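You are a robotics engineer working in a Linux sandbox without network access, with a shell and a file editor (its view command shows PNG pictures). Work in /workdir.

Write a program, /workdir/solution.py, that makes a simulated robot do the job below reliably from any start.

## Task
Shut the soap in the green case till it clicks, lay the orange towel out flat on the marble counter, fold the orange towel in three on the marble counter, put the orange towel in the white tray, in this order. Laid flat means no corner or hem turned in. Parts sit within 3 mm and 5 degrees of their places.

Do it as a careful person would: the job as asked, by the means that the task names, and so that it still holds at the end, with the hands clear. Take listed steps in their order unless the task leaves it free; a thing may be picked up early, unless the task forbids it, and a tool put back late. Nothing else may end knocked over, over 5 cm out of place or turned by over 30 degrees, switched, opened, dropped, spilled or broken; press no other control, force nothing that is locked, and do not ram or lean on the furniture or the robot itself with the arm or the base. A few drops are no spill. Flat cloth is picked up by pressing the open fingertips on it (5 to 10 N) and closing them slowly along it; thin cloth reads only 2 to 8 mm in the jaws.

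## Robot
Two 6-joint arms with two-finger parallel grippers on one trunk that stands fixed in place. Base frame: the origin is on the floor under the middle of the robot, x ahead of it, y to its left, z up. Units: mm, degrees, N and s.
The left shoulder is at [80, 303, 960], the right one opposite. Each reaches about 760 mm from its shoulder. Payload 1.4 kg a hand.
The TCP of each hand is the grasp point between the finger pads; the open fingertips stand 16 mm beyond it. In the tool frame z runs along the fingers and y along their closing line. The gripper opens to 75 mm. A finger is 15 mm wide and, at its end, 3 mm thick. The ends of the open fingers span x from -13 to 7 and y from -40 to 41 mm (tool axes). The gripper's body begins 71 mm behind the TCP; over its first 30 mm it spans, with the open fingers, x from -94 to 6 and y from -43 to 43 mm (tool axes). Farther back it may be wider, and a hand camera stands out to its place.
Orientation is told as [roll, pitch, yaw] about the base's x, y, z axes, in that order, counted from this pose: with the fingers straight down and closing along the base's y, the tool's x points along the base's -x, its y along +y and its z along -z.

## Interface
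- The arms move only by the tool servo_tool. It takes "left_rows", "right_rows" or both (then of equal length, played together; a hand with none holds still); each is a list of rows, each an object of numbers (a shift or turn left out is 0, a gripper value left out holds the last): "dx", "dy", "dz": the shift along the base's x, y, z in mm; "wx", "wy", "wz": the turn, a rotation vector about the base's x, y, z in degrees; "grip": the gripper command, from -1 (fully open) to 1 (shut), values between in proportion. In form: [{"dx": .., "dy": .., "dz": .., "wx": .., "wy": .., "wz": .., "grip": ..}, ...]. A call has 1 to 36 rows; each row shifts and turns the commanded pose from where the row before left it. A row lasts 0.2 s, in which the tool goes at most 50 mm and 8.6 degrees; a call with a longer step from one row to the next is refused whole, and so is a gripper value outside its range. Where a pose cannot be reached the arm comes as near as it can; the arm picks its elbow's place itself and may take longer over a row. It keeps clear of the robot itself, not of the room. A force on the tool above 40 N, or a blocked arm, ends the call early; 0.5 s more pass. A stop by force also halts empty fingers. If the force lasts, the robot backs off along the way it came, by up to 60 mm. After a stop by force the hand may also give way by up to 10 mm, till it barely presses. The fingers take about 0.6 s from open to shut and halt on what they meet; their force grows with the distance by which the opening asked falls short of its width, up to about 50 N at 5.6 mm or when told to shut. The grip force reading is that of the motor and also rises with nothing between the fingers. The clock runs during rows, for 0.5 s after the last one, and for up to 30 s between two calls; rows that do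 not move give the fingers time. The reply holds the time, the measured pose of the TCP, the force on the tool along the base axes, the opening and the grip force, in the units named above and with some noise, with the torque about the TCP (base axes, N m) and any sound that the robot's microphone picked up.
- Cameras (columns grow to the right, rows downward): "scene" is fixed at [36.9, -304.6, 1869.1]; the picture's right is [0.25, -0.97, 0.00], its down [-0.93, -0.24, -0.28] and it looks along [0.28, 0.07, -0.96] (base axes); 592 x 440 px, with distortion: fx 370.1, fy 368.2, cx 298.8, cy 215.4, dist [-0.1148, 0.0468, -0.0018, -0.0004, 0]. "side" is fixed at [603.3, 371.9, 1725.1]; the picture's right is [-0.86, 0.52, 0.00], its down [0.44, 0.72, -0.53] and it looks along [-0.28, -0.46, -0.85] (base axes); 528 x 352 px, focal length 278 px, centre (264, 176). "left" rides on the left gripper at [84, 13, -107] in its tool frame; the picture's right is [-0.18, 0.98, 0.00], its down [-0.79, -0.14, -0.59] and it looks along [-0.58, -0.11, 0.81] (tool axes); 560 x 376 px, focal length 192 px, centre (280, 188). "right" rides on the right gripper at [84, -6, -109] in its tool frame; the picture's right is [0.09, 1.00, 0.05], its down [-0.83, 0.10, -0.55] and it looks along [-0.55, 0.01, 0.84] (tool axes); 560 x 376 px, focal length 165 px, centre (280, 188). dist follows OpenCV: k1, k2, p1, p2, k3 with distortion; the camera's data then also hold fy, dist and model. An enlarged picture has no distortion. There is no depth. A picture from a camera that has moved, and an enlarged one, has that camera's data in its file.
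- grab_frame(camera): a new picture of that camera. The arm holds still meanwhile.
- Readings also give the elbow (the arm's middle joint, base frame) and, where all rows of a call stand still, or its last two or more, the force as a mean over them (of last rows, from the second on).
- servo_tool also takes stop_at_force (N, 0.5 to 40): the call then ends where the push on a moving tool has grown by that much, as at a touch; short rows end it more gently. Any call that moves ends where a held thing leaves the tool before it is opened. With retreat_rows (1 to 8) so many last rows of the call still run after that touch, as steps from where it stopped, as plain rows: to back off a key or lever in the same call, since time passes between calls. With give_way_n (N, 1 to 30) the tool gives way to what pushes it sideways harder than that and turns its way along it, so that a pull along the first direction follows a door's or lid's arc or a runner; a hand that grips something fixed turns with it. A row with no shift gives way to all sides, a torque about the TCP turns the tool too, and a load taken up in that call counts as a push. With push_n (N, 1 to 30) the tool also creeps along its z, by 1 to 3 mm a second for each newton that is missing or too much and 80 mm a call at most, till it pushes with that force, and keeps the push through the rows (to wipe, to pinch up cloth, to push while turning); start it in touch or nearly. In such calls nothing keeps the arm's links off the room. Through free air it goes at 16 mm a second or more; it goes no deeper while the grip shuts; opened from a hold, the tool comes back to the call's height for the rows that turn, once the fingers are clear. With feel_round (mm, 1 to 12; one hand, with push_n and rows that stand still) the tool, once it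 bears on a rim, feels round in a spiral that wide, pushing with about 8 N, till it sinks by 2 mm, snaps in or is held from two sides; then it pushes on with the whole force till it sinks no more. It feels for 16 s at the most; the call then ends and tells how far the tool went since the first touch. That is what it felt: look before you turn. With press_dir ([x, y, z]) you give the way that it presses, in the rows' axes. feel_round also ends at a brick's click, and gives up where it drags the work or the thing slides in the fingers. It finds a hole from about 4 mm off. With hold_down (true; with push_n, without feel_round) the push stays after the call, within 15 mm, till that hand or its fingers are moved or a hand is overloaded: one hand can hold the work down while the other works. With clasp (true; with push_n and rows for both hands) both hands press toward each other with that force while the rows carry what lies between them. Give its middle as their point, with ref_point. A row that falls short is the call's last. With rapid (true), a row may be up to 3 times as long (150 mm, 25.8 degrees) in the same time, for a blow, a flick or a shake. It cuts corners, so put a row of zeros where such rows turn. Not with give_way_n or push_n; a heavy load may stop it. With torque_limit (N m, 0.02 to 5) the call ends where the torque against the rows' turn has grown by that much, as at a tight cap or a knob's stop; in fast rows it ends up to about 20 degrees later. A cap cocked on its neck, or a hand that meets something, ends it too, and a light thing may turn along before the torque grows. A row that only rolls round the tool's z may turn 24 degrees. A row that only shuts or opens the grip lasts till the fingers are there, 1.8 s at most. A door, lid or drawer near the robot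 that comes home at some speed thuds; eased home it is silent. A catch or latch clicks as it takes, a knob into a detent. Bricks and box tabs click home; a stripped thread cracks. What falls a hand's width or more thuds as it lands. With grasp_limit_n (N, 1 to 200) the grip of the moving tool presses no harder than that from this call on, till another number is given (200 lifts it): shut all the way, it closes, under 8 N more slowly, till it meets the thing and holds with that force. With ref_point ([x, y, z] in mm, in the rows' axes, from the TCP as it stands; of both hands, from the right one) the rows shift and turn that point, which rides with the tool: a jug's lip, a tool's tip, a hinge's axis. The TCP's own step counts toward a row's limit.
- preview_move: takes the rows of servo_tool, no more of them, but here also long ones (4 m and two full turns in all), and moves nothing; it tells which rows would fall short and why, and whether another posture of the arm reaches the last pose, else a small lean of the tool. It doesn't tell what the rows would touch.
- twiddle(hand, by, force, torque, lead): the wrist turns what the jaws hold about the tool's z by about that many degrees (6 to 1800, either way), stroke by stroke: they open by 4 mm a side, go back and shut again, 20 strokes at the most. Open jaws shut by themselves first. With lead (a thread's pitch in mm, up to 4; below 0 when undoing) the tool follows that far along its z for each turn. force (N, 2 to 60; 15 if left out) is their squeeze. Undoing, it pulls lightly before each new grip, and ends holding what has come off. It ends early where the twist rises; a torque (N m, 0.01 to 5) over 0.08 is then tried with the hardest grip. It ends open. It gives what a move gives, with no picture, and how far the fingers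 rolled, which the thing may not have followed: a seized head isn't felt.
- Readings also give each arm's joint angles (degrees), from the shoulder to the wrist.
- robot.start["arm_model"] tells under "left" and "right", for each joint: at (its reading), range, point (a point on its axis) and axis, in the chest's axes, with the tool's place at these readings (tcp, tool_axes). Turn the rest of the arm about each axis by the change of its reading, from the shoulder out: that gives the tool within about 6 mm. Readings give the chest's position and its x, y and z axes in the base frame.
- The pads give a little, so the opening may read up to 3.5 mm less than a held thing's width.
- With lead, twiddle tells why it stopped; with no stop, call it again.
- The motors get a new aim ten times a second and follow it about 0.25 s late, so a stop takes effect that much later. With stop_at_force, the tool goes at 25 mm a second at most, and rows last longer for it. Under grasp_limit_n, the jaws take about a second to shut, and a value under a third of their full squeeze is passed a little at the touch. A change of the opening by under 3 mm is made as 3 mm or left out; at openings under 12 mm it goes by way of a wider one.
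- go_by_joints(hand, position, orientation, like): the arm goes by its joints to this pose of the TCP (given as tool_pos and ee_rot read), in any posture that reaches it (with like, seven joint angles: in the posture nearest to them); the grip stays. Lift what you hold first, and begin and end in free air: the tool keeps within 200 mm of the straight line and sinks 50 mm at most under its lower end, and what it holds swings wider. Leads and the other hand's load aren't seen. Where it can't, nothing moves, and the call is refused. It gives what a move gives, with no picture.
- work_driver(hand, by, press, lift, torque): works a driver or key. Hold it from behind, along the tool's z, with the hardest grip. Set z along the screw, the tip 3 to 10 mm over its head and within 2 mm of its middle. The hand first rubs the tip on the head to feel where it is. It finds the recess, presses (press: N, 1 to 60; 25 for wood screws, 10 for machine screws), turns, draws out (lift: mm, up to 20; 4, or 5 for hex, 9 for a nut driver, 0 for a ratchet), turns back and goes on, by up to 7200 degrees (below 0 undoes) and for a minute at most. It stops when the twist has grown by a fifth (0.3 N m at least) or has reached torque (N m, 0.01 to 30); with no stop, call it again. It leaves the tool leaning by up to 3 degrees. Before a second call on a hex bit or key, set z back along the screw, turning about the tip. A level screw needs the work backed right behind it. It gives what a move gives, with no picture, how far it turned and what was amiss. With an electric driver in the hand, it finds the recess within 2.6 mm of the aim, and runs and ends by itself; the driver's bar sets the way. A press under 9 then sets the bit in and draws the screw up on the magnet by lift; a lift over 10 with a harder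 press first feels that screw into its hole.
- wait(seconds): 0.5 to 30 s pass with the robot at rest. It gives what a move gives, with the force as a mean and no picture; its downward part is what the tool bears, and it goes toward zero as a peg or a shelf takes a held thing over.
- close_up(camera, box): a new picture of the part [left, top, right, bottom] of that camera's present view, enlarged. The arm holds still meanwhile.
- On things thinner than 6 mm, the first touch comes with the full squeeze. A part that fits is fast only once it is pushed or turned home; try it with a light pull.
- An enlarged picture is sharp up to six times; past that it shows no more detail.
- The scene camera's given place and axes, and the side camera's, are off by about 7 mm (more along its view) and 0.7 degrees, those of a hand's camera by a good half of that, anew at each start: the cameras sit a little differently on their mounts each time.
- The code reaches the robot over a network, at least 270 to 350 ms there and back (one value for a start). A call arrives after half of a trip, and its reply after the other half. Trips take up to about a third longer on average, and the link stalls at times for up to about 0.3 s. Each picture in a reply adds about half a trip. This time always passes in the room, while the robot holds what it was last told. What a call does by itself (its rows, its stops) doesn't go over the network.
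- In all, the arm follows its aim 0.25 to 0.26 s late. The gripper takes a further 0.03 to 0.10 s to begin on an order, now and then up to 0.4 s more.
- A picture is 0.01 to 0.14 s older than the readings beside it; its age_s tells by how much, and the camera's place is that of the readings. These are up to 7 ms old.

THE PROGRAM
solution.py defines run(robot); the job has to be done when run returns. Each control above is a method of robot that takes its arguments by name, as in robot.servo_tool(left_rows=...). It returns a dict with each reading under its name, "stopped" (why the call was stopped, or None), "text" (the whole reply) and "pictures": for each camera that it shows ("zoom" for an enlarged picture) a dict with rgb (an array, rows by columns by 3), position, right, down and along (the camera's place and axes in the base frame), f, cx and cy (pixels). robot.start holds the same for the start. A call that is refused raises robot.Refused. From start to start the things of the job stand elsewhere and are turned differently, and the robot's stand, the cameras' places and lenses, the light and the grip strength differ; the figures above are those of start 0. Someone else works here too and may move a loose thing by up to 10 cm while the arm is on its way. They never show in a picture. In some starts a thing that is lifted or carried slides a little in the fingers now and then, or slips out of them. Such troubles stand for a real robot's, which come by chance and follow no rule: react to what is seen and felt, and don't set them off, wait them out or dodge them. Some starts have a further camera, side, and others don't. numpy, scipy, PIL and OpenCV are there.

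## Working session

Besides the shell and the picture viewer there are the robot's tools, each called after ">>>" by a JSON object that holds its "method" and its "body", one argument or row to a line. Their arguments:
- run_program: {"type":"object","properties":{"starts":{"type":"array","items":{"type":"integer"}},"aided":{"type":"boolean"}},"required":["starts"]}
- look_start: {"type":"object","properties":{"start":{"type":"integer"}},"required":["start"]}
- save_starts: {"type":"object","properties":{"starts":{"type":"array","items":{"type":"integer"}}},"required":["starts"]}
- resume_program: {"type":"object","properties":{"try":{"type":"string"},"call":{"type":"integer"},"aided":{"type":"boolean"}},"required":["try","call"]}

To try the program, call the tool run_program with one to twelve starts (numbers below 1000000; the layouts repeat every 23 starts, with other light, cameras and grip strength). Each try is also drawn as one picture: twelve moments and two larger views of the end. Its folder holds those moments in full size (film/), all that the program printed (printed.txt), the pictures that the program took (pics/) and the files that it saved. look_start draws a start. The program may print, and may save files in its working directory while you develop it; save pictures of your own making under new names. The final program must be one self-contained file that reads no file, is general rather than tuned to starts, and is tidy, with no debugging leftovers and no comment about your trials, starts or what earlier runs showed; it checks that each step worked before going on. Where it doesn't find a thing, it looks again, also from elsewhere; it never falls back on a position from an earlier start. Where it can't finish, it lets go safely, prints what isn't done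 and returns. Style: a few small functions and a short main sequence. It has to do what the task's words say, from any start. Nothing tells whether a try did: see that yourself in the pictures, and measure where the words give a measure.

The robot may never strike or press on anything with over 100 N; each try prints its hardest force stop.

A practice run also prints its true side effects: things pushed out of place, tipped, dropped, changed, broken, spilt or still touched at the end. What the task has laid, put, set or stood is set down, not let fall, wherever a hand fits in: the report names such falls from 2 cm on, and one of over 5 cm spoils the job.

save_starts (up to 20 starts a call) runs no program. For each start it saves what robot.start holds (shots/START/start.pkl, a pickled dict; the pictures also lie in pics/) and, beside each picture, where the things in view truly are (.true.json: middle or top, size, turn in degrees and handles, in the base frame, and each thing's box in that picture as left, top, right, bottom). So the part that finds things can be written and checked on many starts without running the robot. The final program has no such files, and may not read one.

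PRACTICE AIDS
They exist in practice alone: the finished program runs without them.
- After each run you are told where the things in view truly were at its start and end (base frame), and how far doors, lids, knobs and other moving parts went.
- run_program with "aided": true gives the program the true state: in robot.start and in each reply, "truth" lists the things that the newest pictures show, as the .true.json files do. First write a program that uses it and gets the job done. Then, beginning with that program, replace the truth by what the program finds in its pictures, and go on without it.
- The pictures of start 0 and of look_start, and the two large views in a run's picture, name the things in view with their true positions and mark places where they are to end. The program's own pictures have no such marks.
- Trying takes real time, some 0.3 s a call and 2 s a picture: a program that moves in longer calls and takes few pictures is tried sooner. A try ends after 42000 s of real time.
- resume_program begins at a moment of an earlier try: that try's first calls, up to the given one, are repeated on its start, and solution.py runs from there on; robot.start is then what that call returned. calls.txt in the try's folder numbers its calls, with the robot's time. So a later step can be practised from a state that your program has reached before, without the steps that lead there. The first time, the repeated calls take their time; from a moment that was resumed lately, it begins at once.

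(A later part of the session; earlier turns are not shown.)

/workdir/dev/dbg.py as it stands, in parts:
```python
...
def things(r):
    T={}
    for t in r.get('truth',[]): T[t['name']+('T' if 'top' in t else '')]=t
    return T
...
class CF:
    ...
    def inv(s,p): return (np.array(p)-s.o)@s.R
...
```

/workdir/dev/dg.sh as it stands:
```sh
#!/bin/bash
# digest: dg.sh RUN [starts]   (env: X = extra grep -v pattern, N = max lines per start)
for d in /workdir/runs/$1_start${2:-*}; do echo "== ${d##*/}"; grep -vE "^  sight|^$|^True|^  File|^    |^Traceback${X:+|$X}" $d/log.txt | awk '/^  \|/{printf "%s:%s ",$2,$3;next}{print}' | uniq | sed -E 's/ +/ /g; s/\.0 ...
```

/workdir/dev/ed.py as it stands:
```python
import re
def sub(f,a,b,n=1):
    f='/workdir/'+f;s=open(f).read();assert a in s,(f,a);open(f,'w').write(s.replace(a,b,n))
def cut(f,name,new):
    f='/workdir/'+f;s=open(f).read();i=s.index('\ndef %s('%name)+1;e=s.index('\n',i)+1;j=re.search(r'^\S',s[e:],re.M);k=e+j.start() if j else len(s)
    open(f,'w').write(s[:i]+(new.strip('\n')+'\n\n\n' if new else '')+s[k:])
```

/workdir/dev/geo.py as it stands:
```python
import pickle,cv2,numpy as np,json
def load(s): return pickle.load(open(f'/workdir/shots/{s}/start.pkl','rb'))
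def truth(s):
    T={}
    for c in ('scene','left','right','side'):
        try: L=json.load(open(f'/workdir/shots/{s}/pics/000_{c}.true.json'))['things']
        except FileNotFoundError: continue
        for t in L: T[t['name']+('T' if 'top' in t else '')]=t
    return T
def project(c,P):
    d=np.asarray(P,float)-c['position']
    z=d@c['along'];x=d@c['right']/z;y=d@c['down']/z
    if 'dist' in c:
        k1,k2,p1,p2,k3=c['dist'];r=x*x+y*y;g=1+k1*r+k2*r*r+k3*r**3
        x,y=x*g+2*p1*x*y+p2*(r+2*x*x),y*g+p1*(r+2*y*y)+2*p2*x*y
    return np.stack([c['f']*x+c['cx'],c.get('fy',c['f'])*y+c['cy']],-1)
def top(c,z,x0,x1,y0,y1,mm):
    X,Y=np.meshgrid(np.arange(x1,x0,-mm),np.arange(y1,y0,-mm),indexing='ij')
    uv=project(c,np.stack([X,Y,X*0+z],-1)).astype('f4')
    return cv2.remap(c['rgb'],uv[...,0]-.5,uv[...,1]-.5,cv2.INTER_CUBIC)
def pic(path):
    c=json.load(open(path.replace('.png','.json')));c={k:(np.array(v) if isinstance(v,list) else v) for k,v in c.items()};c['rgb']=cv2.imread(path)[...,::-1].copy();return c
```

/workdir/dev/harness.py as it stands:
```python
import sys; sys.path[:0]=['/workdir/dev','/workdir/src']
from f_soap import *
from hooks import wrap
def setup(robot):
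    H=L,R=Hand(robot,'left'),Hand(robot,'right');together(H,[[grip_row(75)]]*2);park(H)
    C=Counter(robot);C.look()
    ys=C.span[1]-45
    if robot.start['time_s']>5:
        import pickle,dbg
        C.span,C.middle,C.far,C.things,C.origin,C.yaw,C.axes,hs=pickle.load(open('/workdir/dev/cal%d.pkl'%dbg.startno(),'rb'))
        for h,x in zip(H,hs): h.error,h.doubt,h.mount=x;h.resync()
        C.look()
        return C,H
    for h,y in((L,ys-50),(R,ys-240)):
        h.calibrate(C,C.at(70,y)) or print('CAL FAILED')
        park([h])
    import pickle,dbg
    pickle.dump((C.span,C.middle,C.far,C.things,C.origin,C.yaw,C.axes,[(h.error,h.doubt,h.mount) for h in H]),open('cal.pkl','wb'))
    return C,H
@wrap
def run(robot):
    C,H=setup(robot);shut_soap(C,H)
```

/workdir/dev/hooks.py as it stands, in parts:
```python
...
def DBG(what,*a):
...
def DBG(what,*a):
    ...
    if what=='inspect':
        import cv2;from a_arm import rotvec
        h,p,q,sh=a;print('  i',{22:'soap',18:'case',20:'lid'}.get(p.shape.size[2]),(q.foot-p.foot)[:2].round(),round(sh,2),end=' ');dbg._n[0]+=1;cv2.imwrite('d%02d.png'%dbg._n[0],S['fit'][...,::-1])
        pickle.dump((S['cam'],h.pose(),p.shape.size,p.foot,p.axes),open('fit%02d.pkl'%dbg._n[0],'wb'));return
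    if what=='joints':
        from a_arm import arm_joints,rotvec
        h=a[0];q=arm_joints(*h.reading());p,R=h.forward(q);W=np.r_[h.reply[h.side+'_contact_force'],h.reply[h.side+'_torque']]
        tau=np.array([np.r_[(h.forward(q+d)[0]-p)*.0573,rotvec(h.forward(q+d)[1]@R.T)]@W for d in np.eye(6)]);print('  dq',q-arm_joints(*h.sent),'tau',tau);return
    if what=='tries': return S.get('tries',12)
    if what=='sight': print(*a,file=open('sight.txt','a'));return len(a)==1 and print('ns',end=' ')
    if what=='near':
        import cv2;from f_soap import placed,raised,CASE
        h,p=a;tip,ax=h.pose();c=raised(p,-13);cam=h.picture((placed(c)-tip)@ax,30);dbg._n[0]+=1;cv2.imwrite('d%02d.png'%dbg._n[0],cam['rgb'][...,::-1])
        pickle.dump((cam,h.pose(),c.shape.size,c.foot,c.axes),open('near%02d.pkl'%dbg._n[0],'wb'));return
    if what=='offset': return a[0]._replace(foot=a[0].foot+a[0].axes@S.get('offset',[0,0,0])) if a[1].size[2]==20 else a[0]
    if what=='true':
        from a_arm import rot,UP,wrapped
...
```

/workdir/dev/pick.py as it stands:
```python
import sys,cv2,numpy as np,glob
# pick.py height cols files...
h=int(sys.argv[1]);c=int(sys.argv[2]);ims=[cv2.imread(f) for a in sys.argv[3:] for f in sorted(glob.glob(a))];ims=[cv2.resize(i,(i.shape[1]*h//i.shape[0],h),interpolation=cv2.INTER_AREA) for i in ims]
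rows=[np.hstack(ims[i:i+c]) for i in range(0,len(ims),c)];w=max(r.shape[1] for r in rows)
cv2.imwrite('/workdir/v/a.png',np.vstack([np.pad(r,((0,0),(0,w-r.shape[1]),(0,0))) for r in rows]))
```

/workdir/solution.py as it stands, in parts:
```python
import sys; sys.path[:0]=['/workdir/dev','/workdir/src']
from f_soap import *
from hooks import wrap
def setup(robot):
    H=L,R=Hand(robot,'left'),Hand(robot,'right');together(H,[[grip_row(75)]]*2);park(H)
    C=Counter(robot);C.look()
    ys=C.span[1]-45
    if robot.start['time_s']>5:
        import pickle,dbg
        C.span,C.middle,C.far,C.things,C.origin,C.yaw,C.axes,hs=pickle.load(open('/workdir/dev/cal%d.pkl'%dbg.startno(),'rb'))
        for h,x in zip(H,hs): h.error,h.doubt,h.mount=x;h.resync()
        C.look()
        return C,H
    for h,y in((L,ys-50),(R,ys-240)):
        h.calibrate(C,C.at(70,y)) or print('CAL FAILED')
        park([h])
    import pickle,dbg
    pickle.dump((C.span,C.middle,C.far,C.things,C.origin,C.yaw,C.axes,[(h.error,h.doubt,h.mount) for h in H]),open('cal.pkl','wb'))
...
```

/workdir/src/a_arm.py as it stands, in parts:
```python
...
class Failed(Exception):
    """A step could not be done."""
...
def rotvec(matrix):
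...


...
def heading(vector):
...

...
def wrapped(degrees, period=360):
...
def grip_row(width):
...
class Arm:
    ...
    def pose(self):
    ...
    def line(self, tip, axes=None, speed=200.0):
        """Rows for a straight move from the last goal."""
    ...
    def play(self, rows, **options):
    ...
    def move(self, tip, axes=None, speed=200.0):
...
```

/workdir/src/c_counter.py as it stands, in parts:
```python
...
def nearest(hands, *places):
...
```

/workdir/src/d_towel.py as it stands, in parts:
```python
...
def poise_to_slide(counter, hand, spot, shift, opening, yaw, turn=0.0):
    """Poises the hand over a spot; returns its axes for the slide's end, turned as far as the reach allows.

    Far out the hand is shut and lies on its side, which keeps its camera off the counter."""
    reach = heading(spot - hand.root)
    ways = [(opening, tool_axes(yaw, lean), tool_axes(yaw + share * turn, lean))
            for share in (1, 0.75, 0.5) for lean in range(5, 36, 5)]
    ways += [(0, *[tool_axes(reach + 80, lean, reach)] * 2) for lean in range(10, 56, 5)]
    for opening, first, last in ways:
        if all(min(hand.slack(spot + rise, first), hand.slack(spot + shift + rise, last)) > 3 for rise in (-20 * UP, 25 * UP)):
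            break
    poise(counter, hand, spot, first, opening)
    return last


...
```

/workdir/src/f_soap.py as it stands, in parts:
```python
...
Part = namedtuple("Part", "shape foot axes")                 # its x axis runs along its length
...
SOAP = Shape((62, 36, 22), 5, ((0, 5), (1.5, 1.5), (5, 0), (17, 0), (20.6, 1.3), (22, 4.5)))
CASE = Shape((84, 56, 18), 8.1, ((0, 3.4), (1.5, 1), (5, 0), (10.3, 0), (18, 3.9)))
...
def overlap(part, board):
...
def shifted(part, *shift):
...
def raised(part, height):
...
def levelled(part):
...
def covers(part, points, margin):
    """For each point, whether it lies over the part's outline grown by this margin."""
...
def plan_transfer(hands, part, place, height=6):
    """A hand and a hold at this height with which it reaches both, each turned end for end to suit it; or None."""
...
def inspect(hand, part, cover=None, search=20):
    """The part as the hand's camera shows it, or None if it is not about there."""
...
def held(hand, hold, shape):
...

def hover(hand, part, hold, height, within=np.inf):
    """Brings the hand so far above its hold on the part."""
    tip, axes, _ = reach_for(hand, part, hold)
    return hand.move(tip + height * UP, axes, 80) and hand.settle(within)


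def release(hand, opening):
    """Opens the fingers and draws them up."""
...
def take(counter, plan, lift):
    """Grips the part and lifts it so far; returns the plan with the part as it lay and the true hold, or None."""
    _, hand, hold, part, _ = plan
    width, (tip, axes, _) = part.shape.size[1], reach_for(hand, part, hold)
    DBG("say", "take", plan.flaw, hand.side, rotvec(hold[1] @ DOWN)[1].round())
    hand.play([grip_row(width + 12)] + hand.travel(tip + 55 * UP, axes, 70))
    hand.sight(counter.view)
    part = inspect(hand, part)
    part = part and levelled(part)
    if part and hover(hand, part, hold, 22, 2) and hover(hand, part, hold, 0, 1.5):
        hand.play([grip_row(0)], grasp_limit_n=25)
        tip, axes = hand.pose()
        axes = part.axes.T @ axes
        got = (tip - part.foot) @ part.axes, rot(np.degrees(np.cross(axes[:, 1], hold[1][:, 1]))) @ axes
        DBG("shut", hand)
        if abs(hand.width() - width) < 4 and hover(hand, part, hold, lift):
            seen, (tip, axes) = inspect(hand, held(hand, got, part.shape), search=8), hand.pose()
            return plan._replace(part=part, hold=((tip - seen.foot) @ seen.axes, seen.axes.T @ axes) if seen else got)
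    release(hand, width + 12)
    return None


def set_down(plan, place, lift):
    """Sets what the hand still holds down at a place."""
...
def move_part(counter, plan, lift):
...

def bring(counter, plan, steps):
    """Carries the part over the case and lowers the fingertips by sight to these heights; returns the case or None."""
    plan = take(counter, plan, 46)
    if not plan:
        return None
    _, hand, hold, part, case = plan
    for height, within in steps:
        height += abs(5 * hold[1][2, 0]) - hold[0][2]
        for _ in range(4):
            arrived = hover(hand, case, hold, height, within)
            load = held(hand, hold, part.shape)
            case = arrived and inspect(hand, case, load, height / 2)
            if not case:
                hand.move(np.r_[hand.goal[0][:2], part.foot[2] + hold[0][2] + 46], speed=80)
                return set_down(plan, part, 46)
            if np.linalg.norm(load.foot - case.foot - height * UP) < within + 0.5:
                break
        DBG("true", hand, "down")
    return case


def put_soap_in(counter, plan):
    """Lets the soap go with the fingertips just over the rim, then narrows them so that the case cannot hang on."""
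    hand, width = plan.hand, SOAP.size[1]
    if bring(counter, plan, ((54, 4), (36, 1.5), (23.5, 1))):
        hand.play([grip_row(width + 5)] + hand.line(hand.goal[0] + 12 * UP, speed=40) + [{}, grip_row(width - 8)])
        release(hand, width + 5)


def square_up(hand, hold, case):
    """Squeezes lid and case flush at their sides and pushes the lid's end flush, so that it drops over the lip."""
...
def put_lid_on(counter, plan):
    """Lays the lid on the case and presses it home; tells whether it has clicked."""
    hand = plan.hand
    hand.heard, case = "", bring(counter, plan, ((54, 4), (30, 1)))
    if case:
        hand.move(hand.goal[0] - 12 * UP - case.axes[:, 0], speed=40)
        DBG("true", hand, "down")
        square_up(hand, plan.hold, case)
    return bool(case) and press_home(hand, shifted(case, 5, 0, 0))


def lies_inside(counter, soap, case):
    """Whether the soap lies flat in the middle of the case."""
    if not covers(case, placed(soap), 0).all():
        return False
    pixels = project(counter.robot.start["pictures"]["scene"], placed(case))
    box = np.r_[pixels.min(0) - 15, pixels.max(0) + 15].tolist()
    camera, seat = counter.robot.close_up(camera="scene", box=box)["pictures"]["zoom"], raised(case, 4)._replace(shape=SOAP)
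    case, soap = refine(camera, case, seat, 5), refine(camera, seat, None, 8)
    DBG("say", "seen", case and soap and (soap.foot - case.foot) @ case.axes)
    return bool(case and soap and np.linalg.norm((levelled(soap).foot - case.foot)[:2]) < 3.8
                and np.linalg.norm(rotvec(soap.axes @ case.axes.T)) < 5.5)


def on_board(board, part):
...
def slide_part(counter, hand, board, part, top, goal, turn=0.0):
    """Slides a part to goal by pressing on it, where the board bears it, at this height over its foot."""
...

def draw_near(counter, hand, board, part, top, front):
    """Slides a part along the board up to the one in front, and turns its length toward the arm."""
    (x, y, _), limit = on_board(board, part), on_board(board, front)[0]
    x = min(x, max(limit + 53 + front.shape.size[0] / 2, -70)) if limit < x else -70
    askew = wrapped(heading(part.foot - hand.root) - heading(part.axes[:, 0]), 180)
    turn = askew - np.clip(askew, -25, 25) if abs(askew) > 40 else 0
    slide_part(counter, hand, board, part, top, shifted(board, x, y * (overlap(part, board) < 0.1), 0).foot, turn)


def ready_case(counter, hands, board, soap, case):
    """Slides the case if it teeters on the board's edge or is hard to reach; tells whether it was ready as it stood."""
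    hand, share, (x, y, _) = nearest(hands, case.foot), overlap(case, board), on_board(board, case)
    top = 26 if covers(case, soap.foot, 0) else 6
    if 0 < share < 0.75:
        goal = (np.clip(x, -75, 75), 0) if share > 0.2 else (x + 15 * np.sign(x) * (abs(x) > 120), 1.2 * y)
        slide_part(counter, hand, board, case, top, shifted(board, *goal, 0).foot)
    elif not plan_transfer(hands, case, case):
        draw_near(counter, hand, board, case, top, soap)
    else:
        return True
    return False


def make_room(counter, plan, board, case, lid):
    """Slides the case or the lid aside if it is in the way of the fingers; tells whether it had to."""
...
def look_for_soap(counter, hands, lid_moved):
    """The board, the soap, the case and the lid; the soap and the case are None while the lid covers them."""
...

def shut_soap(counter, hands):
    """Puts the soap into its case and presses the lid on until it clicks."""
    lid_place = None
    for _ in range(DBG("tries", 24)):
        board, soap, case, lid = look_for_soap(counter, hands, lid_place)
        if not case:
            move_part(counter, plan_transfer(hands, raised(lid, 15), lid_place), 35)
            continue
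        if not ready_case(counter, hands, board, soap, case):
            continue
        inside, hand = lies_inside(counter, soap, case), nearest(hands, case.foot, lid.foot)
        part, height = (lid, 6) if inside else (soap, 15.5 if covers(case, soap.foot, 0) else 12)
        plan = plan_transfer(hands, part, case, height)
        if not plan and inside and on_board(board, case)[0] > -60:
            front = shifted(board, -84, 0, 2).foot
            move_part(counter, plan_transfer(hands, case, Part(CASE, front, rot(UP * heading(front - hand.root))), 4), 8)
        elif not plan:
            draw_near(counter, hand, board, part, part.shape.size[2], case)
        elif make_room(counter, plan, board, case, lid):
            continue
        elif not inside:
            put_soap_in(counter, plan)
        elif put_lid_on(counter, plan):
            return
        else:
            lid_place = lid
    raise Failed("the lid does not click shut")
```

```bash
cd /workdir && N=80 W=170 dev/dg.sh 048 27 | sed -E 's/part:[-0-9.]* //g' | sed -n 4,15p | cut -c1-150;  N=80 W=170 dev/dg.sh 046 6 | sed -E 's/part:[-0-9.]* //g' | sed -n 5,12p | cut -c1-150
```

```text
case 0 -2 0% t0 99; pinch left at [191 36.] yaw -3 lean 30 err [4.1 -1.3 2.4] 3.9 slid case ([542 50 779] 27 0) [643 37 780] 1
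take 4 left -25
 soap -1 0 -1% t0 100;w 35.3
 soap -0 -0 -1% t0 96; case 2 -3 2% t0 97; down cake [3.3 1.5 38 ] -1 0 
 case 0 0 1% t0 94; down cake [5.3 -0.9 22 ] 0 0 
 case -2 1 0% t0 98; case -1 1 0% t0 98; case 0 1 0% t0 99; case 1 -0 0% t0 98; down cake [11 2.5 18 ] 0 3 
 free cake [3.6 -3.6 13 ] 0 13 
case -0 -1 0% t0 100; soap 2 -3 0% t3 100;seen [3.4 -2.9 4 ]
take 3 left -20
 case -1 -2 0% t0 83;w 55.3
 case 4 -0 0% t1 79; free cake [3.7 -2.5 13 ] 0 13 
case -1 -1 0% t0 100; soap 2 -2 0% t6 100;seen [3.5 -1.6 4.1]
take 0 left -5
 soap 1 0 0% t7 99;w 35.4
 soap 5 -0 0% t2 89; case 3 -0 0% t0 94; case 0 0 0% t0 95; down cake [-6.1 0 42 ] 1 14 
 case -0 -1 0% t0 83; down cake [-3.4 2.5 24 ] 1 14 
 case -1 -0 0% t0 79; case -1 0 0% t0 79; case -1 0 0% t0 77; down cake [-4.1 0.4 13 ] 1 13 
 free cake [-4.6 3.2 6 ] 0 0 
case 1 -1 0% t0 100; soap -4 2 0% t1 100;seen [-5.1 3.5 4 ]
take 0 left -5
```

```bash
cd /workdir/dev && python - <<'E'
from ed import *
F='src/f_soap.py'
sub(F,'''            seen, (tip, axes) = inspect(hand, held(hand, got, part.shape), search=8), hand.pose()
            return plan._replace(part=part, hold=((tip - seen.foot) @ seen.axes, seen.axes.T @ axes) if seen else got)
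''','''            return plan._replace(part=part, hold=seen_hold(hand, got, part.shape))
''')
sub(F,'''def hover(''','''def seen_hold(hand, hold, shape):
    """The hold as the hand's camera shows it, for the part may slide in the fingers."""
    seen, (tip, axes) = inspect(hand, held(hand, hold, shape), search=8), hand.pose()
    return ((tip - seen.foot) @ seen.axes, seen.axes.T @ axes) if seen else hold


def hover(''')
cut(F,'bring','''
def bring(counter, plan, steps):
    """Carries the part over the case and lowers the fingertips by sight to these heights.

    Returns the case and how far the part is off its middle; or None and infinity."""
    plan = take(counter, plan, 46)
    if not plan:
        return None, np.inf
    _, hand, hold, part, case = plan
    for height, within in steps:
        for _ in range(4):
            gap = height + abs(5 * hold[1][2, 0]) - hold[0][2]
            arrived = hover(hand, case, hold, gap, within)
            hold = seen_hold(hand, hold, SOAP) if arrived and part.shape is SOAP else hold
            load = held(hand, hold, part.shape)
            case = arrived and inspect(hand, case, load, gap / 2)
            if not case:
                hand.move(np.r_[hand.goal[0][:2], part.foot[2] + hold[0][2] + 46], speed=80)
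                set_down(plan, part, 46)
                return None, np.inf
            miss = np.linalg.norm((load.foot - case.foot - gap * UP) * [1, 1, 0.5])
            if miss < within + 0.5:
                break
        DBG("true", hand, "down")
    return case, miss
''')
cut(F,'put_soap_in','''
def put_soap_in(counter, plan):
    """Lets the soap go with the fingertips just over the rim; tells whether it was well aimed."""
    hand, width, (case, miss) = plan.hand, SOAP.size[1], bring(counter, plan, ((54, 4), (36, 1.5), (23.5, 1)))
    if case:
        hand.play([grip_row(width + 5)] + hand.line(hand.goal[0] + 12 * UP, speed=40) + [{}, grip_row(width - 8)])
        release(hand, width + 5)
    return miss < 2.5
''')
sub(F,'hand.heard, case = "", bring','hand.heard, (case, _) = "", bring')
sub(F,'''np.linalg.norm((levelled(soap).foot - case.foot)[:2]) < 3.8
                and np.linalg.norm(rotvec(soap.axes @ case.axes.T)) < 5.5)''','''np.linalg.norm((levelled(soap).foot - case.foot)[:2]) < 4.2
                and abs(rotvec(soap.axes @ case.axes.T)[2]) < 5.5)''')
cut(F,'draw_near','''
def draw_near(counter, hand, board, part, top, front):
    """Slides a part round the board, or along it up to the one in front, and turns its length toward the arm."""
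    (x, y, _), limit = on_board(board, part), on_board(board, front)[0]
    if overlap(part, board) < 0.15:
        x, y = (max(x - 100, -70), y) if y < -95 else (max(x - 50, 170), -110)
    else:
        x, y = min(x, max(limit + 53 + front.shape.size[0] / 2, -70)) if limit < x else -70, 0
    askew = wrapped(heading(part.foot - hand.root) - heading(part.axes[:, 0]), 180)
    turn = askew - np.clip(askew, -25, 25) if abs(askew) > 40 else 0
    slide_part(counter, hand, board, part, top, shifted(board, x, y, 0).foot, turn)
''')
sub(F,"if 0 < share < 0.75:","if 0 < share < 0.7:")
cut(F,'shut_soap','''
def shut_soap(counter, hands):
    """Puts the soap into its case and presses the lid on until it clicks."""
    lid_place, inside = None, False
    for _ in range(DBG("tries", 24)):
        board, soap, case, lid = look_for_soap(counter, hands, lid_place)
        if not case:
            move_part(counter, plan_transfer(hands, raised(lid, 15), lid_place), 35)
            continue
        if not ready_case(counter, hands, board, soap, case):
            continue
        inside, hand = inside and lies_inside(counter, soap, case), nearest(hands, case.foot, lid.foot)
        part, height = (lid, 6) if inside else (soap, 15.5 if covers(case, soap.foot, 0) else 12)
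        plan, front = plan_transfer(hands, part, case, height), shifted(board, -76, 0, 2).foot
        if inside and (overlap(case, board) == 0 or not plan) and all(
                np.linalg.norm(other.foot - front) > room for other, room in ((case, 25), (lid, 85))):
            move_part(counter, plan_transfer(hands, case, Part(CASE, front, rot(UP * heading(front - hand.root))), 4), 12)
        elif not plan:
            draw_near(counter, hand, board, part, part.shape.size[2], case)
        elif make_room(counter, plan, board, case, lid):
            continue
        elif not inside:
            inside = put_soap_in(counter, plan)
        elif put_lid_on(counter, plan):
            return
        else:
            lid_place = lid
    raise Failed("the lid does not click shut")
''')
sub(F,'''            move_part(counter, plan_transfer(hands, raised(lid, 15), lid_place), 35)
''','''            inside = move_part(counter, plan_transfer(hands, raised(lid, 15), lid_place), 35)
''')
sub(F,'''            inside = move_part(counter, plan_transfer(hands, raised(lid, 15), lid_place), 35)
''','''            move_part(counter, plan_transfer(hands, raised(lid, 15), lid_place), 35)
            inside = False
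''')
sub('src/d_towel.py',"for lean in range(10, 56, 5)]","for lean in range(10, 66, 5)]")
sub('dev/hooks.py',"S.get('tries',12)","S.get('tries',14)")
E
cp harness.py ../solution.py
```

```text
(no output)
```

```bash
cd /workdir && cat dev/looks.py; for r in 028 029; do N=14 W=150 X="pinch|pair|^w " dev/dg.sh $r; done; python dev/looks.py 028 2>&1 | tail -1
```

```text
import sys,glob,cv2,numpy as np,re
# looks.py RUN width : one row per start of the 'look' drawings
rows=[];w=int(sys.argv[2])
for d in sorted(glob.glob(f'/workdir/runs/{sys.argv[1]}_start*'),key=lambda s:int(s.split('start')[1])):
    if len(sys.argv)>3 and d.split('start')[1] not in sys.argv[3].split(','): continue
    ims=[cv2.imread(f'{d}/d{int(n):02d}.png')[130:,40:800] for n in re.findall(r'LOOK d(\d+)',open(d+'/log.txt').read())]
    ims=[cv2.resize(i,(w,w*370//760),interpolation=cv2.INTER_AREA) for i in ims]
    if ims: cv2.putText(ims[0],d.split('start')[1],(3,18),0,.6,(255,0,0),2);rows.append(ims)
n=min(max(map(len,rows)),2000//w);out=[]
for r in rows:
    r=r+[r[0]*0]*(-len(r)%n);out+=[np.hstack(r[i:i+n]) for i in range(0,len(r),n)]
cv2.imwrite('/workdir/v/a.png',np.vstack(out))
== 028_start12
LOOK d1 32289 0.33 812 [[128 -290 -6] [220 -406 -6] [289 -447 -1] [10 -433 -5]]
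 no sight 40
LOOK d4 47460 0.49 801 [[9 -86 -6] [212 -210 0] [37 -294 -5] [83 79 4]]
294:0 310:0 326:2 342:7 358:19 LOOK d9 86849 0.89 784 [[250 90 -6] [247 -304 1] [9 -288 1] [15 72 7]]
 no sight 45
289:-3 305:-3 321:-3 337:7 353:18 LOOK d14 91309 0.93 797 [[245 96 -4] [260 -278 3] [26 -301 -6] [22 70 32]]
 no sight 36
270:0 286:3 302:6 318:18 LOOK d19 95395 0.98 798 [[242 90 -5] [252 -292 -5] [14 -300 -6] [13 74 33]]
== 028_start13
LOOK d1 32079 0.33 812 [[109 -239 -3] [216 -340 -3] [299 -351 0] [12 -388 -2]]
 no sight 39
LOOK d4 39982 0.41 807 [[33 -55 -3] [200 -208 0] [52 -215 -3] [46 110 0]]
290:-2 306:0 322:-1 338:0 354:3 370:11 LOOK d9 53208 0.54 791 [[37 94 -1] [183 -223 -3] [81 -219 -3] [165 160 2]]
 no sight 42
302:1 318:-1 334:3 350:15 LOOK d14 42313 0.44 785 [[175 1 -3] [98 -228 -3] [-6 -261 -3] [18 120 11]]
287:1 303:2 319:2 335:9 351:22 LOOK d19 41308 0.43 789 [[166 38 -3] [79 -212 0] [-21 -241 -4] [17 131 11]]
291:-2 307:-2 323:1 339:11 LOOK d24 70642 0.71 795 [[120 146 -3] [200 -240 6] [34 -246 -3] [-8 131 14]]
295:-2 311:-2 327:-1 343:10 LOOK d29 89630 0.93 779 [[216 127 5] [212 -254 1] [-20 -258 -3] [-9 132 -3]]
== 028_start5
LOOK d1 32403 0.33 820 [[80 -317 4] [222 -371 4] [294 -335 9] [67 -484 7]]
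LOOK d4 28962 0.3 812 [[37 -53 12] [136 -220 26] [183 -243 14] [164 -173 40]]
LOOK d7 43693 0.46 804 [[140 -390 5] [179 -65 4] [106 16 10] [91 -195 4]]
325:1 341:-2 357:-1 373:-3 389:0 405:2 421:6 437:12 LOOK d12 58421 0.59 798 [[227 -376 21] [69 -41 7] [225 90 32] [36 -228 4]]
LOOK d15 42163 0.43 802 [[55 -185 25] [93 -285 4] [119 -313 4] [92 46 4]]
269:-2 285:-3 301:-3 317:4 333:12 LOOK d20 48754 0.5 799 [[137 -174 25] [4 -304 4] [242 -299 4] [190 40 4]]
248:-1 264:-1 280:-1 296:7 312:19 LOOK d25 51309 0.52 808 [[149 -183 35] [-2 -310 4] [240 -318 4] [186 29 4]]
== 029_start13
LOOK d1 32086 0.33 812 [[109 -239 -3] [216 -340 -3] [299 -351 0] [12 -388 -2]]
 rect [152.1 -343.7 0 ] [-15 216.6 155.2 37.5]
 no sight 33
LOOK d4 50131 0.52 791 [[-13 -39 1] [212 -242 0] [5 -238 0] [73 132 3]]
 rect [111.5 -106.8 0 ] [17.3 150.7 364.2 40.1]
294:0 310:-1 326:1 342:7 358:19 LOOK d8 87823 0.9 784 [[179 129 -3] [207 -262 1] [-27 -259 -8] [-35 105 -46]]
 rect [99.7 -75.9 0 ] [3.7 227.6 386 7.8]
 no sight 49
 rect [109.4 -76 0 ] [4.1 246.7 379 6.3]
 no sight 24
LOOK d16 60671 0.62 803 [[154 -38 12] [224 -243 1] [-15 -262 -1] [86 4 2]]
 rect [107.4 -132.9 0 ] [5.7 245.8 245.8 10.4]
LOOK d22 27998 0.29 804 [[162 -51 9] [113 -112 35] [35 -118 30] [89 -8 0]]
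 rect [104 -76.8 0 ] [5.8 244.7 115.8 12.3]
== 029_start2
LOOK d1 35099 0.36 821 [[131 -206 2] [247 -298 2] [328 -314 7] [43 -378 2]]
 rect [162.3 -316.4 0 ] [-12.1 221.7 166.7 34.2]
 no sight 15
LOOK d4 46255 0.47 797 [[13 -64 3] [203 -262 14] [74 -145 2] [93 135 20]]
 rect [110.7 -98.5 0 ] [18 140.5 348.6 42.2]
317:1 333:2 349:0 365:2 381:4 397:6 413:12 LOOK d8 55727 0.56 791 [[69 13 2] [179 -291 3] [94 -229 8] [259 100 24]]
 rect [184.7 -109.2 0 ] [-1.1 162.6 369.5 36.8]
285:0 301:2 317:2 333:9 349:20 LOOK d12 88464 0.9 793 [[221 143 2] [248 -252 3] [8 -241 7] [-9 107 -2]]
 rect [129.2 -63.4 0 ] [5.4 230.8 387.1 3.9]
309:-4 325:-4 341:-4 357:7 373:19 LOOK d16 94819 0.96 774 [[249 126 3] [271 -248 6] [36 -271 7] [14 120 3]]
 rect [130.6 -69.4 0 ] [5.5 246.5 384.2 6.3]
 no sight 22
LOOK d22 64132 0.65 798 [[207 -13 15] [270 -248 5] [29 -261 7] [122 -18 17]]
 rect [133.2 -127.4 0 ] [5.3 245.5 261.3 6.7]
== 029_start5
LOOK d1 32398 0.33 820 [[80 -317 4] [222 -371 4] [294 -335 9] [67 -484 7]]
 rect [152.5 -424.3 0 ] [1.8 219.1 151.8 33.2]
LOOK d4 33863 0.35 821 [[50 6 9] [7 -239 4] [107 -105 5] [201 -95 4]]
 rect [97.9 -138.9 0 ] [-14.7 153.2 232 28.6]
LOOK d7 35247 0.36 806 [[107 -260 4] [69 6 5] [102 -47 4] [87 -290 4]]
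 rect [119.6 -188.1 0 ] [-3.9 111.3 347.7 26.6]
290:-1 306:-2 322:-3 338:3 354:13 LOOK d11 61569 0.62 793 [[163 -337 4] [185 52 4] [81 26 4] [122 -353 4]]
 rect [172.2 -170.9 0 ] [-0.6 160 386.3 8.9]
291:-1 307:-1 323:0 339:1 355:12 LOOK d15 92645 0.96 791 [[210 -364 4] [171 14 4] [-15 26 0] [-17 -357 -23]]
 rect [98 -187.4 0 ] [-2.5 234.7 392.2 16.8]
LOOK d18 53568 0.55 806 [[83 41 31] [10 -333 4] [198 -381 4] [58 -115 4]]
 rect [118 -224.3 0 ] [-14.1 175.8 333.3 56.9]
292:-1 308:-1 324:6 340:14 LOOK d22 68002 0.71 802 [[-10 37 20] [12 -332 4] [211 -334 4] [81 -39 4]]
 rect [110.1 -194.2 0 ] [-4 205.4 334.7 49.6]
IndexError: list index out of range
```

```bash
cd /workdir && python dev/looks.py 028 280 && cp v/a.png v/b.png && python dev/looks.py 029 280 && python dev/pick.py 408 1 v/b.png v/a.png
```

```text
(no output)
```

View /workdir/v/a.png

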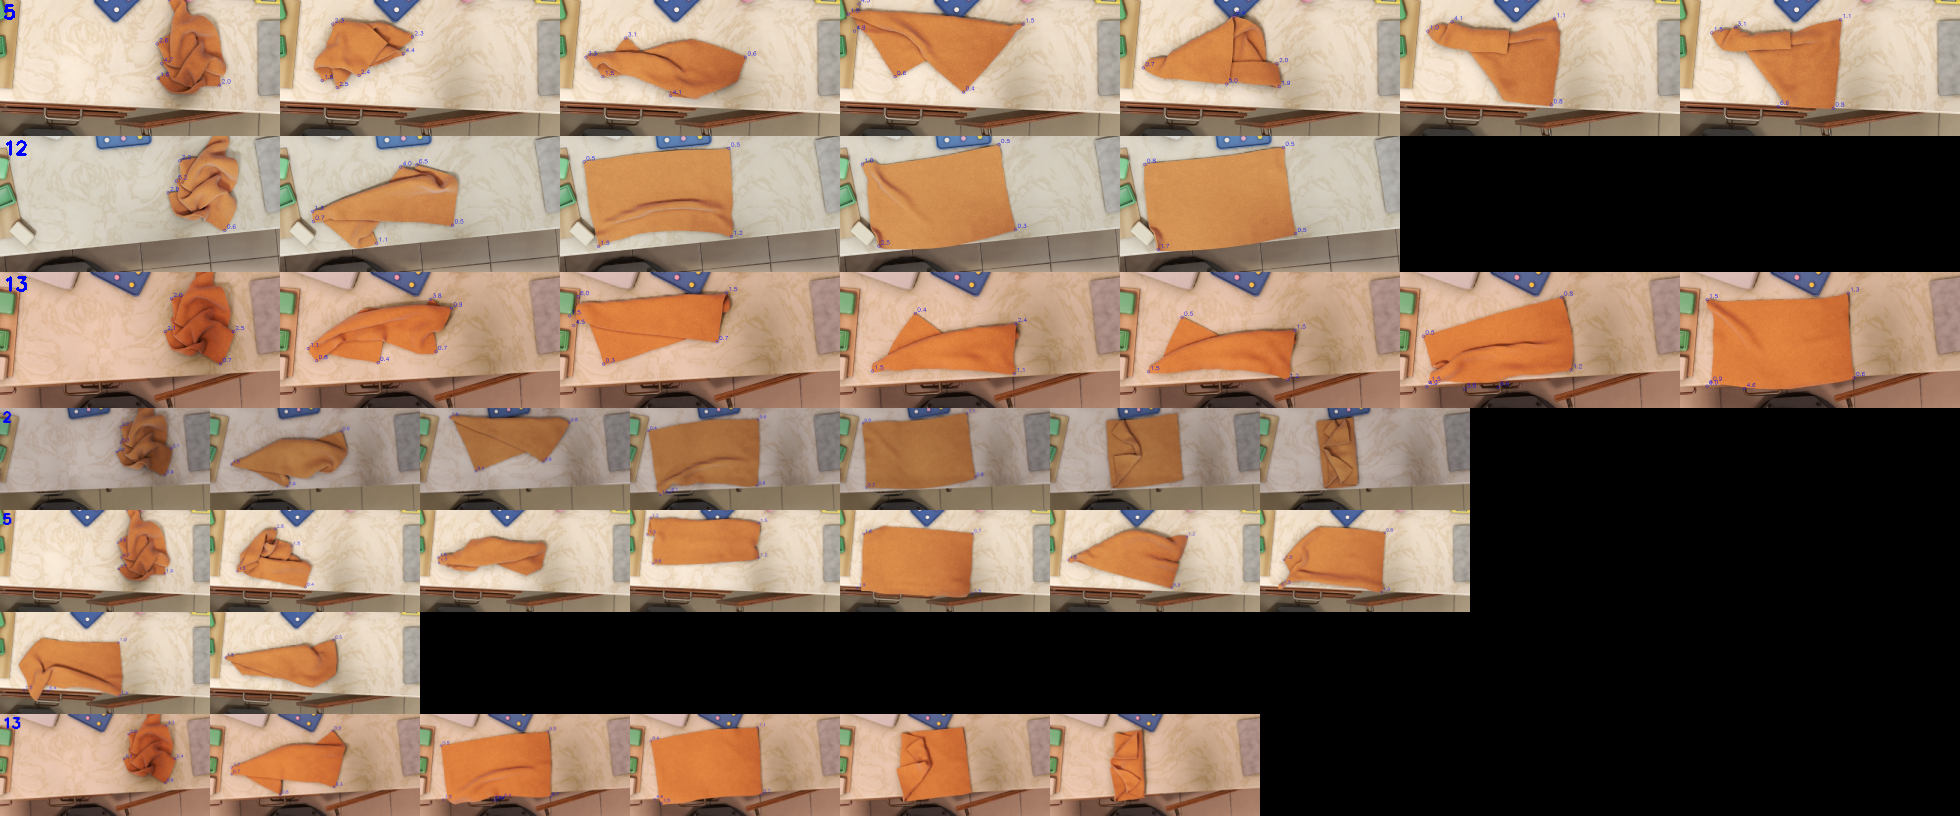

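```bash
cd /workdir/dev && cat t18.py | head -30; cat > t26.py <<'E'
from t18 import *
import json,glob,dbg
rows=[]
for i in range(60):
    T={}
    for f in glob.glob(f'/workdir/shots/{i}/pics/*.true.json'): T.update(dbg.things({'truth':json.load(open(f)) if isinstance(json.load(open(f)),list) else json.load(open(f))['things']}))
    A=dbg.CF(T);r=lambda h,d,y:int(np.linalg.norm((A(-157+d,y)-h.root)[:2]))
    t=A.inv(T['white tray']['centre'])
    y=np.clip(A.inv(np.zeros(3))[1],-80-340,-80-230)
    L,R=H
    rows.append((A.inv(np.zeros(3))[1],f'{i:2d} {A.inv(np.zeros(3))[:2].astype(int)} L {r(L,30,y+170)} {r(L,220,y+170)} R {r(R,30,y-170)} {r(R,220,y-170)} stk {r(L,50,y)} {r(R,50,y)} tray {r(L,t[0]+157+70,t[1])} {r(R,t[0]+157+70,t[1])}',max(r(L,220,y+170),r(R,220,y-170))>620 or min(max(r(h,50,y)-600,r(h,t[0]+227,t[1])-680) for h in H)>0))
for r in sorted(rows):
    if r[2]: print(r[1])
E
python t26.py
```

```text
import sys,glob; sys.path[:0]=['/workdir/dev','/workdir/src']
from f_soap import *
from geo import truth,load
import dbg
from multiprocessing import Pool
class Rb: start=load(0)
H=[Hand(Rb,'left'),Hand(Rb,'right')]
TT=[truth(s) for s in range(60)];N=('small soap cake','green soap case','soap case lid')
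def parts(i,j):
    A,B=dbg.CF(TT[i]),dbg.CF(TT[j])
    return [Part(sh,A(*B.inv(TT[j][n]['centre']))-UP*sh.size[2]/2,rot(UP*(TT[j][n]['yaw']+90+A.yaw-B.yaw))) for n,sh in zip(N,(SOAP,CASE,LID))],A
def f(ij):
    try: (s,c,l),A=parts(*ij)
    except KeyError: return None
    out='';P={SOAP:s,CASE:c,LID:l}
    class C: axes=A.R;local=staticmethod(lambda p:A.inv(p)+[157,0,0])
    def sl(C,h,spot,shift,o,turn=0):
        nonlocal out
        m=min(P.values(),key=lambda p:np.linalg.norm(p.foot-spot));P[m.shape]=turned(m._replace(foot=m.foot+shift),turn*.8);out+={22:'s',18:'c',20:'l'}[m.shape.size[2]]+('!' if turn==0 else '')
    f_soap.slide=sl
    for k in range(6):
        if not make_room(C,H,P[SOAP],P[CASE],[P[CASE],P[LID]]): break
    out+='/';del P[SOAP]
    for k in range(6):
        if not make_room(C,H,P[LID],P[CASE],[P[CASE]]): break
    return out
import f_soap;f_soap.DBG=lambda *a:0
if __name__=='__main__':
    from collections import Counter as K
    rng=np.random.default_rng(0);ij=[(i,i) for i in range(60)]+rng.integers(0,60,(400,2)).tolist()Traceback (most recent call last):
  File "/workdir/dev/t26.py", line 8, in <module>
    t=A.inv(T['white tray']['centre'])
            ~^^^^^^^^^^^^^^
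KeyError: 'white tray'
```

```bash
cd /workdir/dev && sed -i "s/t=A.inv(T\['white tray'\]\['centre'\])/t=A.inv(T['white trayT']['top']) if 'white trayT' in T else [5,175]/" t26.py && python t26.py
```

```text
26 [-590 -174] L 468 634 R 419 609 stk 594 470 tray 608 916
40 [-640 -136] L 525 690 R 475 665 stk 651 511 tray 647 919
45 [-568 -126] L 522 682 R 356 544 stk 653 386 tray 620 811
15 [-584  -74] L 531 682 R 421 607 stk 671 433 tray 607 837
29 [-538  -44] L 515 655 R 390 572 stk 664 388 tray 551 778
38 [-535  -25] L 533 669 R 389 569 stk 683 379 tray 562 766
 4 [-435  -16] L 468 581 R 321 495 stk 631 300 tray 447 700
27 [-534  -15] L 523 655 R 411 591 stk 676 399 tray 544 774
 0 [-495    0] L 552 683 R 342 512 stk 706 307 tray 563 689
23 [-495    0] L 552 683 R 342 512 stk 706 307 tray 563 689
46 [-495    0] L 552 683 R 342 512 stk 706 307 tray 563 689
30 [-508   81] L 619 738 R 407 565 stk 777 343 tray 577 655
```

```bash
cd /workdir && N=50 W=170 dev/dg.sh 032 | grep -vE "^ tip" ; grep -A5 -m1 "^   tip" runs/032_start2/log.txt | sed -E 's/ +/ /g'; python dev/pick.py 250 5 "runs/032_start2/d*.png"
```

```text
== 032_start2
LOOK d1 94822 0.96 774 [[249 126 3] [271 -248 6] [36 -271 7] [14 120 3]]
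 no sight 16
 pinch right at [15 99.] yaw 2 lean 0 err [0.6 1.1 10.9] 8.1 c3 22 w 5.7
LOOK d4 70891 0.72 800 [[125 77 2] [264 -252 5] [22 -255 7] [12 -129 25]]
 pinch right at [123 55.] yaw 40 lean 5 err [-0.4 0.2 6.9] 7.2 c0 23 w 3.4
LOOK d7 63515 0.64 788 [[254 -136 13] [255 -263 5] [16 -257 7] [29 -140 8]]
 rect [130.1 -134.7 0 ] [0.5 246.2 257 8.5]
 pinch right at [19 -241.] yaw 4 lean 0 err [-1 0.7 5.3] 11.7 c2 17 w 6.5
LOOK d10 43668 0.45 803 [[253 -137 13] [133 -238 5] [8 -38 28] [25 -129 20]]
 pinch right at [124 -216.] yaw -31 lean 0 err [2.7 -1 6.5] 8 c1 25 w 5.7
LOOK d13 37240 0.38 795 [[260 -117 10] [241 -39 30] [7 -41 23] [23 -139 19]]
 rect [126.9 -78.4 0 ] [3.3 252.9 145.3 8.1]
 tip [18 91 11] [245 136 2] [ 264 -253 5] [ 21 -255 7] [17 92 0]
 tip [15 34 44] [217 136 20] [ 264 -253 5] [ 22 -255 7] [15 34 33]
 tip [14 -6 70] [173 122 2] [ 264 -252 5] [ 22 -255 7] [15 -4 60]
 tip [ 13 -46 65] [144 99 2] [ 264 -252 5] [ 22 -255 7] [ 14 -42 56]
 tip [ 11 -87 35] [125 77 2] [ 264 -252 5] [ 22 -255 7] [ 12 -82 28]
```

View /workdir/v/a.png

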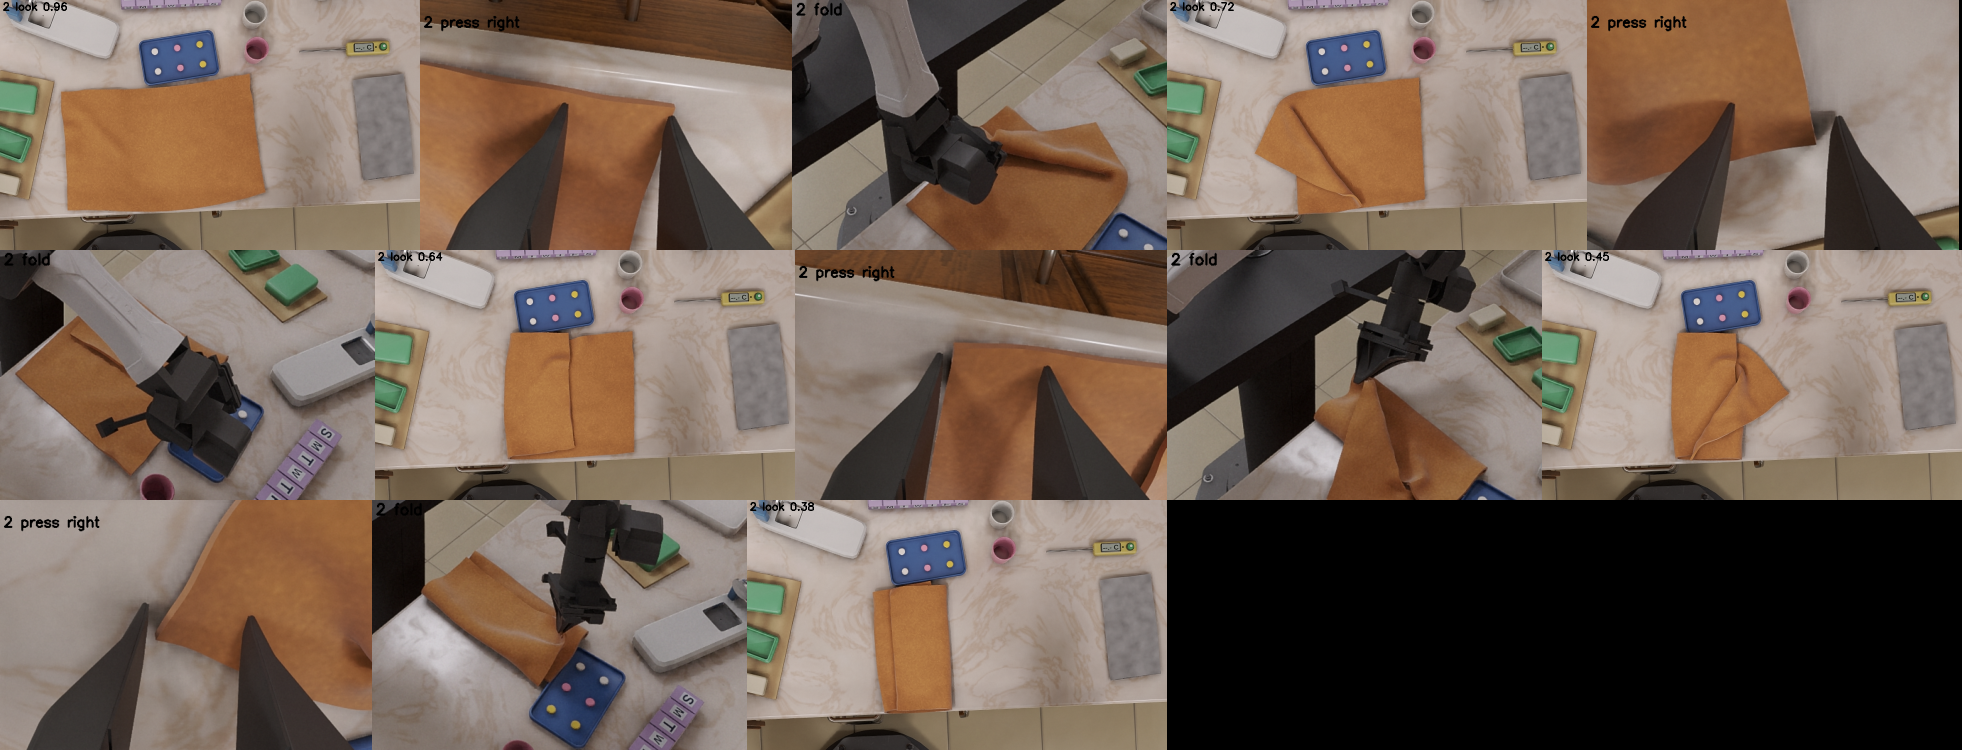

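```bash
cd /workdir && cat runs/035_start2/log.txt | sed -E 's/ +/ /g'; python dev/pick.py 250 5 "runs/035_start2/d0[2-5].png"; cat dev/t12.py | head -30
```

```text
LOOK d1 37229 0.38 795.0 [[260, -117, 10], [241, -39, 30], [7, -41, 23], [23, -139, 19]]
tray [420.9 450.2 790. ] 1.75 0.027044991
 no sight 44
 pinch left at [ 55. -79.] yaw -87 lean 0 err [ 0.3 -0.6 10.1] 6.1 c2 60 w 11.2

 tip [140 -79 262] [ 185 -188 106] [182 -86 102] [117 -55 228] [ 104 -114 258]
 tip [263 453 204] [304 397 24] [304 491 48] [236 480 191] [230 411 194]

 tip [144 454 86] [295 389 13] [280 487 34] [118 480 74] [112 409 79]
 tip [123 455 25] [295 388 13] [282 487 34] [ 97 483 23] [ 91 407 25]

 tip [-122 553 245] [300 388 13] [287 487 34] [ 63 489 24] [ 69 393 21]
import sys,glob,time; sys.path[:0]=['/workdir/dev','/workdir/src']
from e_fold import *
from geo import load,truth,pic
TRAY = np.array([305.0, 205.0, 25.0])
def find_tray(counter):
    """The middle of the tray's floor, and the heading of its long side."""
    view = TopView(counter.at(190, counter.span[1] + 270, TRAY[2]), 400, 2.0)
    view.add(counter.robot.grab_frame(camera="scene")["pictures"]["scene"])
    bright, red, yellow = shades(view.rgb, view.seen & (counter.local(view.points)[..., 0] > 0))
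    rough = blur(np.abs(blur(red + yellow, 1) - blur(red + yellow, 4)), 2)
    white = (view.seen & (bright > -0.4)) * np.clip(0.5 - 10 * (red + yellow), 0, 1) / (1 + (rough / 0.008)**2)
    white = (white * (red + yellow > -0.25)).astype(np.float32)
    grid = np.stack(np.meshgrid(np.arange(-290, 290, 2.0), np.arange(-290, 290, 2.0), 0.0, indexing="ij"), -1)[:, :, 0]
    ALL=[]
    options, (long, short) = [], (TRAY[:2] / 4).astype(int)
    for yaw in counter.yaw + np.arange(-30, 31, 1.0):
        places = view.points.mean((0, 1)) + grid @ rot(-UP * yaw)
        pixels, rims = view.pixel(places), []
        for axis, half, length in ((0, long, 2 * short), (1, short, 2 * long)):
            steps = [np.gradient(sample(tone, pixels), axis=axis).clip(-0.03, 0.03) for tone in (bright, red + yellow)]
            line = sum(np.abs(ndimage.uniform_filter1d(step, length - 24, axis=1 - axis)) for step in steps)
            rims += [np.roll(blur(line, 1), way * half, axis) for way in (1, -1)]
        scores = np.mean(np.sqrt(rims), 0)**2 * ndimage.uniform_filter(sample(white, pixels), (2 * long - 12, 2 * short - 12), mode="constant")
        options.append((scores.max(), yaw, places.reshape(-1, 3)[scores.argmax()]))
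        ALL.append((scores,places))
    score, yaw, middle = max(options, key=lambda option: option[0]);print('[%.3f]'%max(s[np.linalg.norm(p-middle,axis=-1)>40].max() for s,p in ALL),end='')
    return middle - (TRAY[2] - 4) * UP, yaw, score
class R:
    def __init__(s,c): s.c=c
    def grab_frame(s,camera): return {'pictures':{'scene':s.c}}
```

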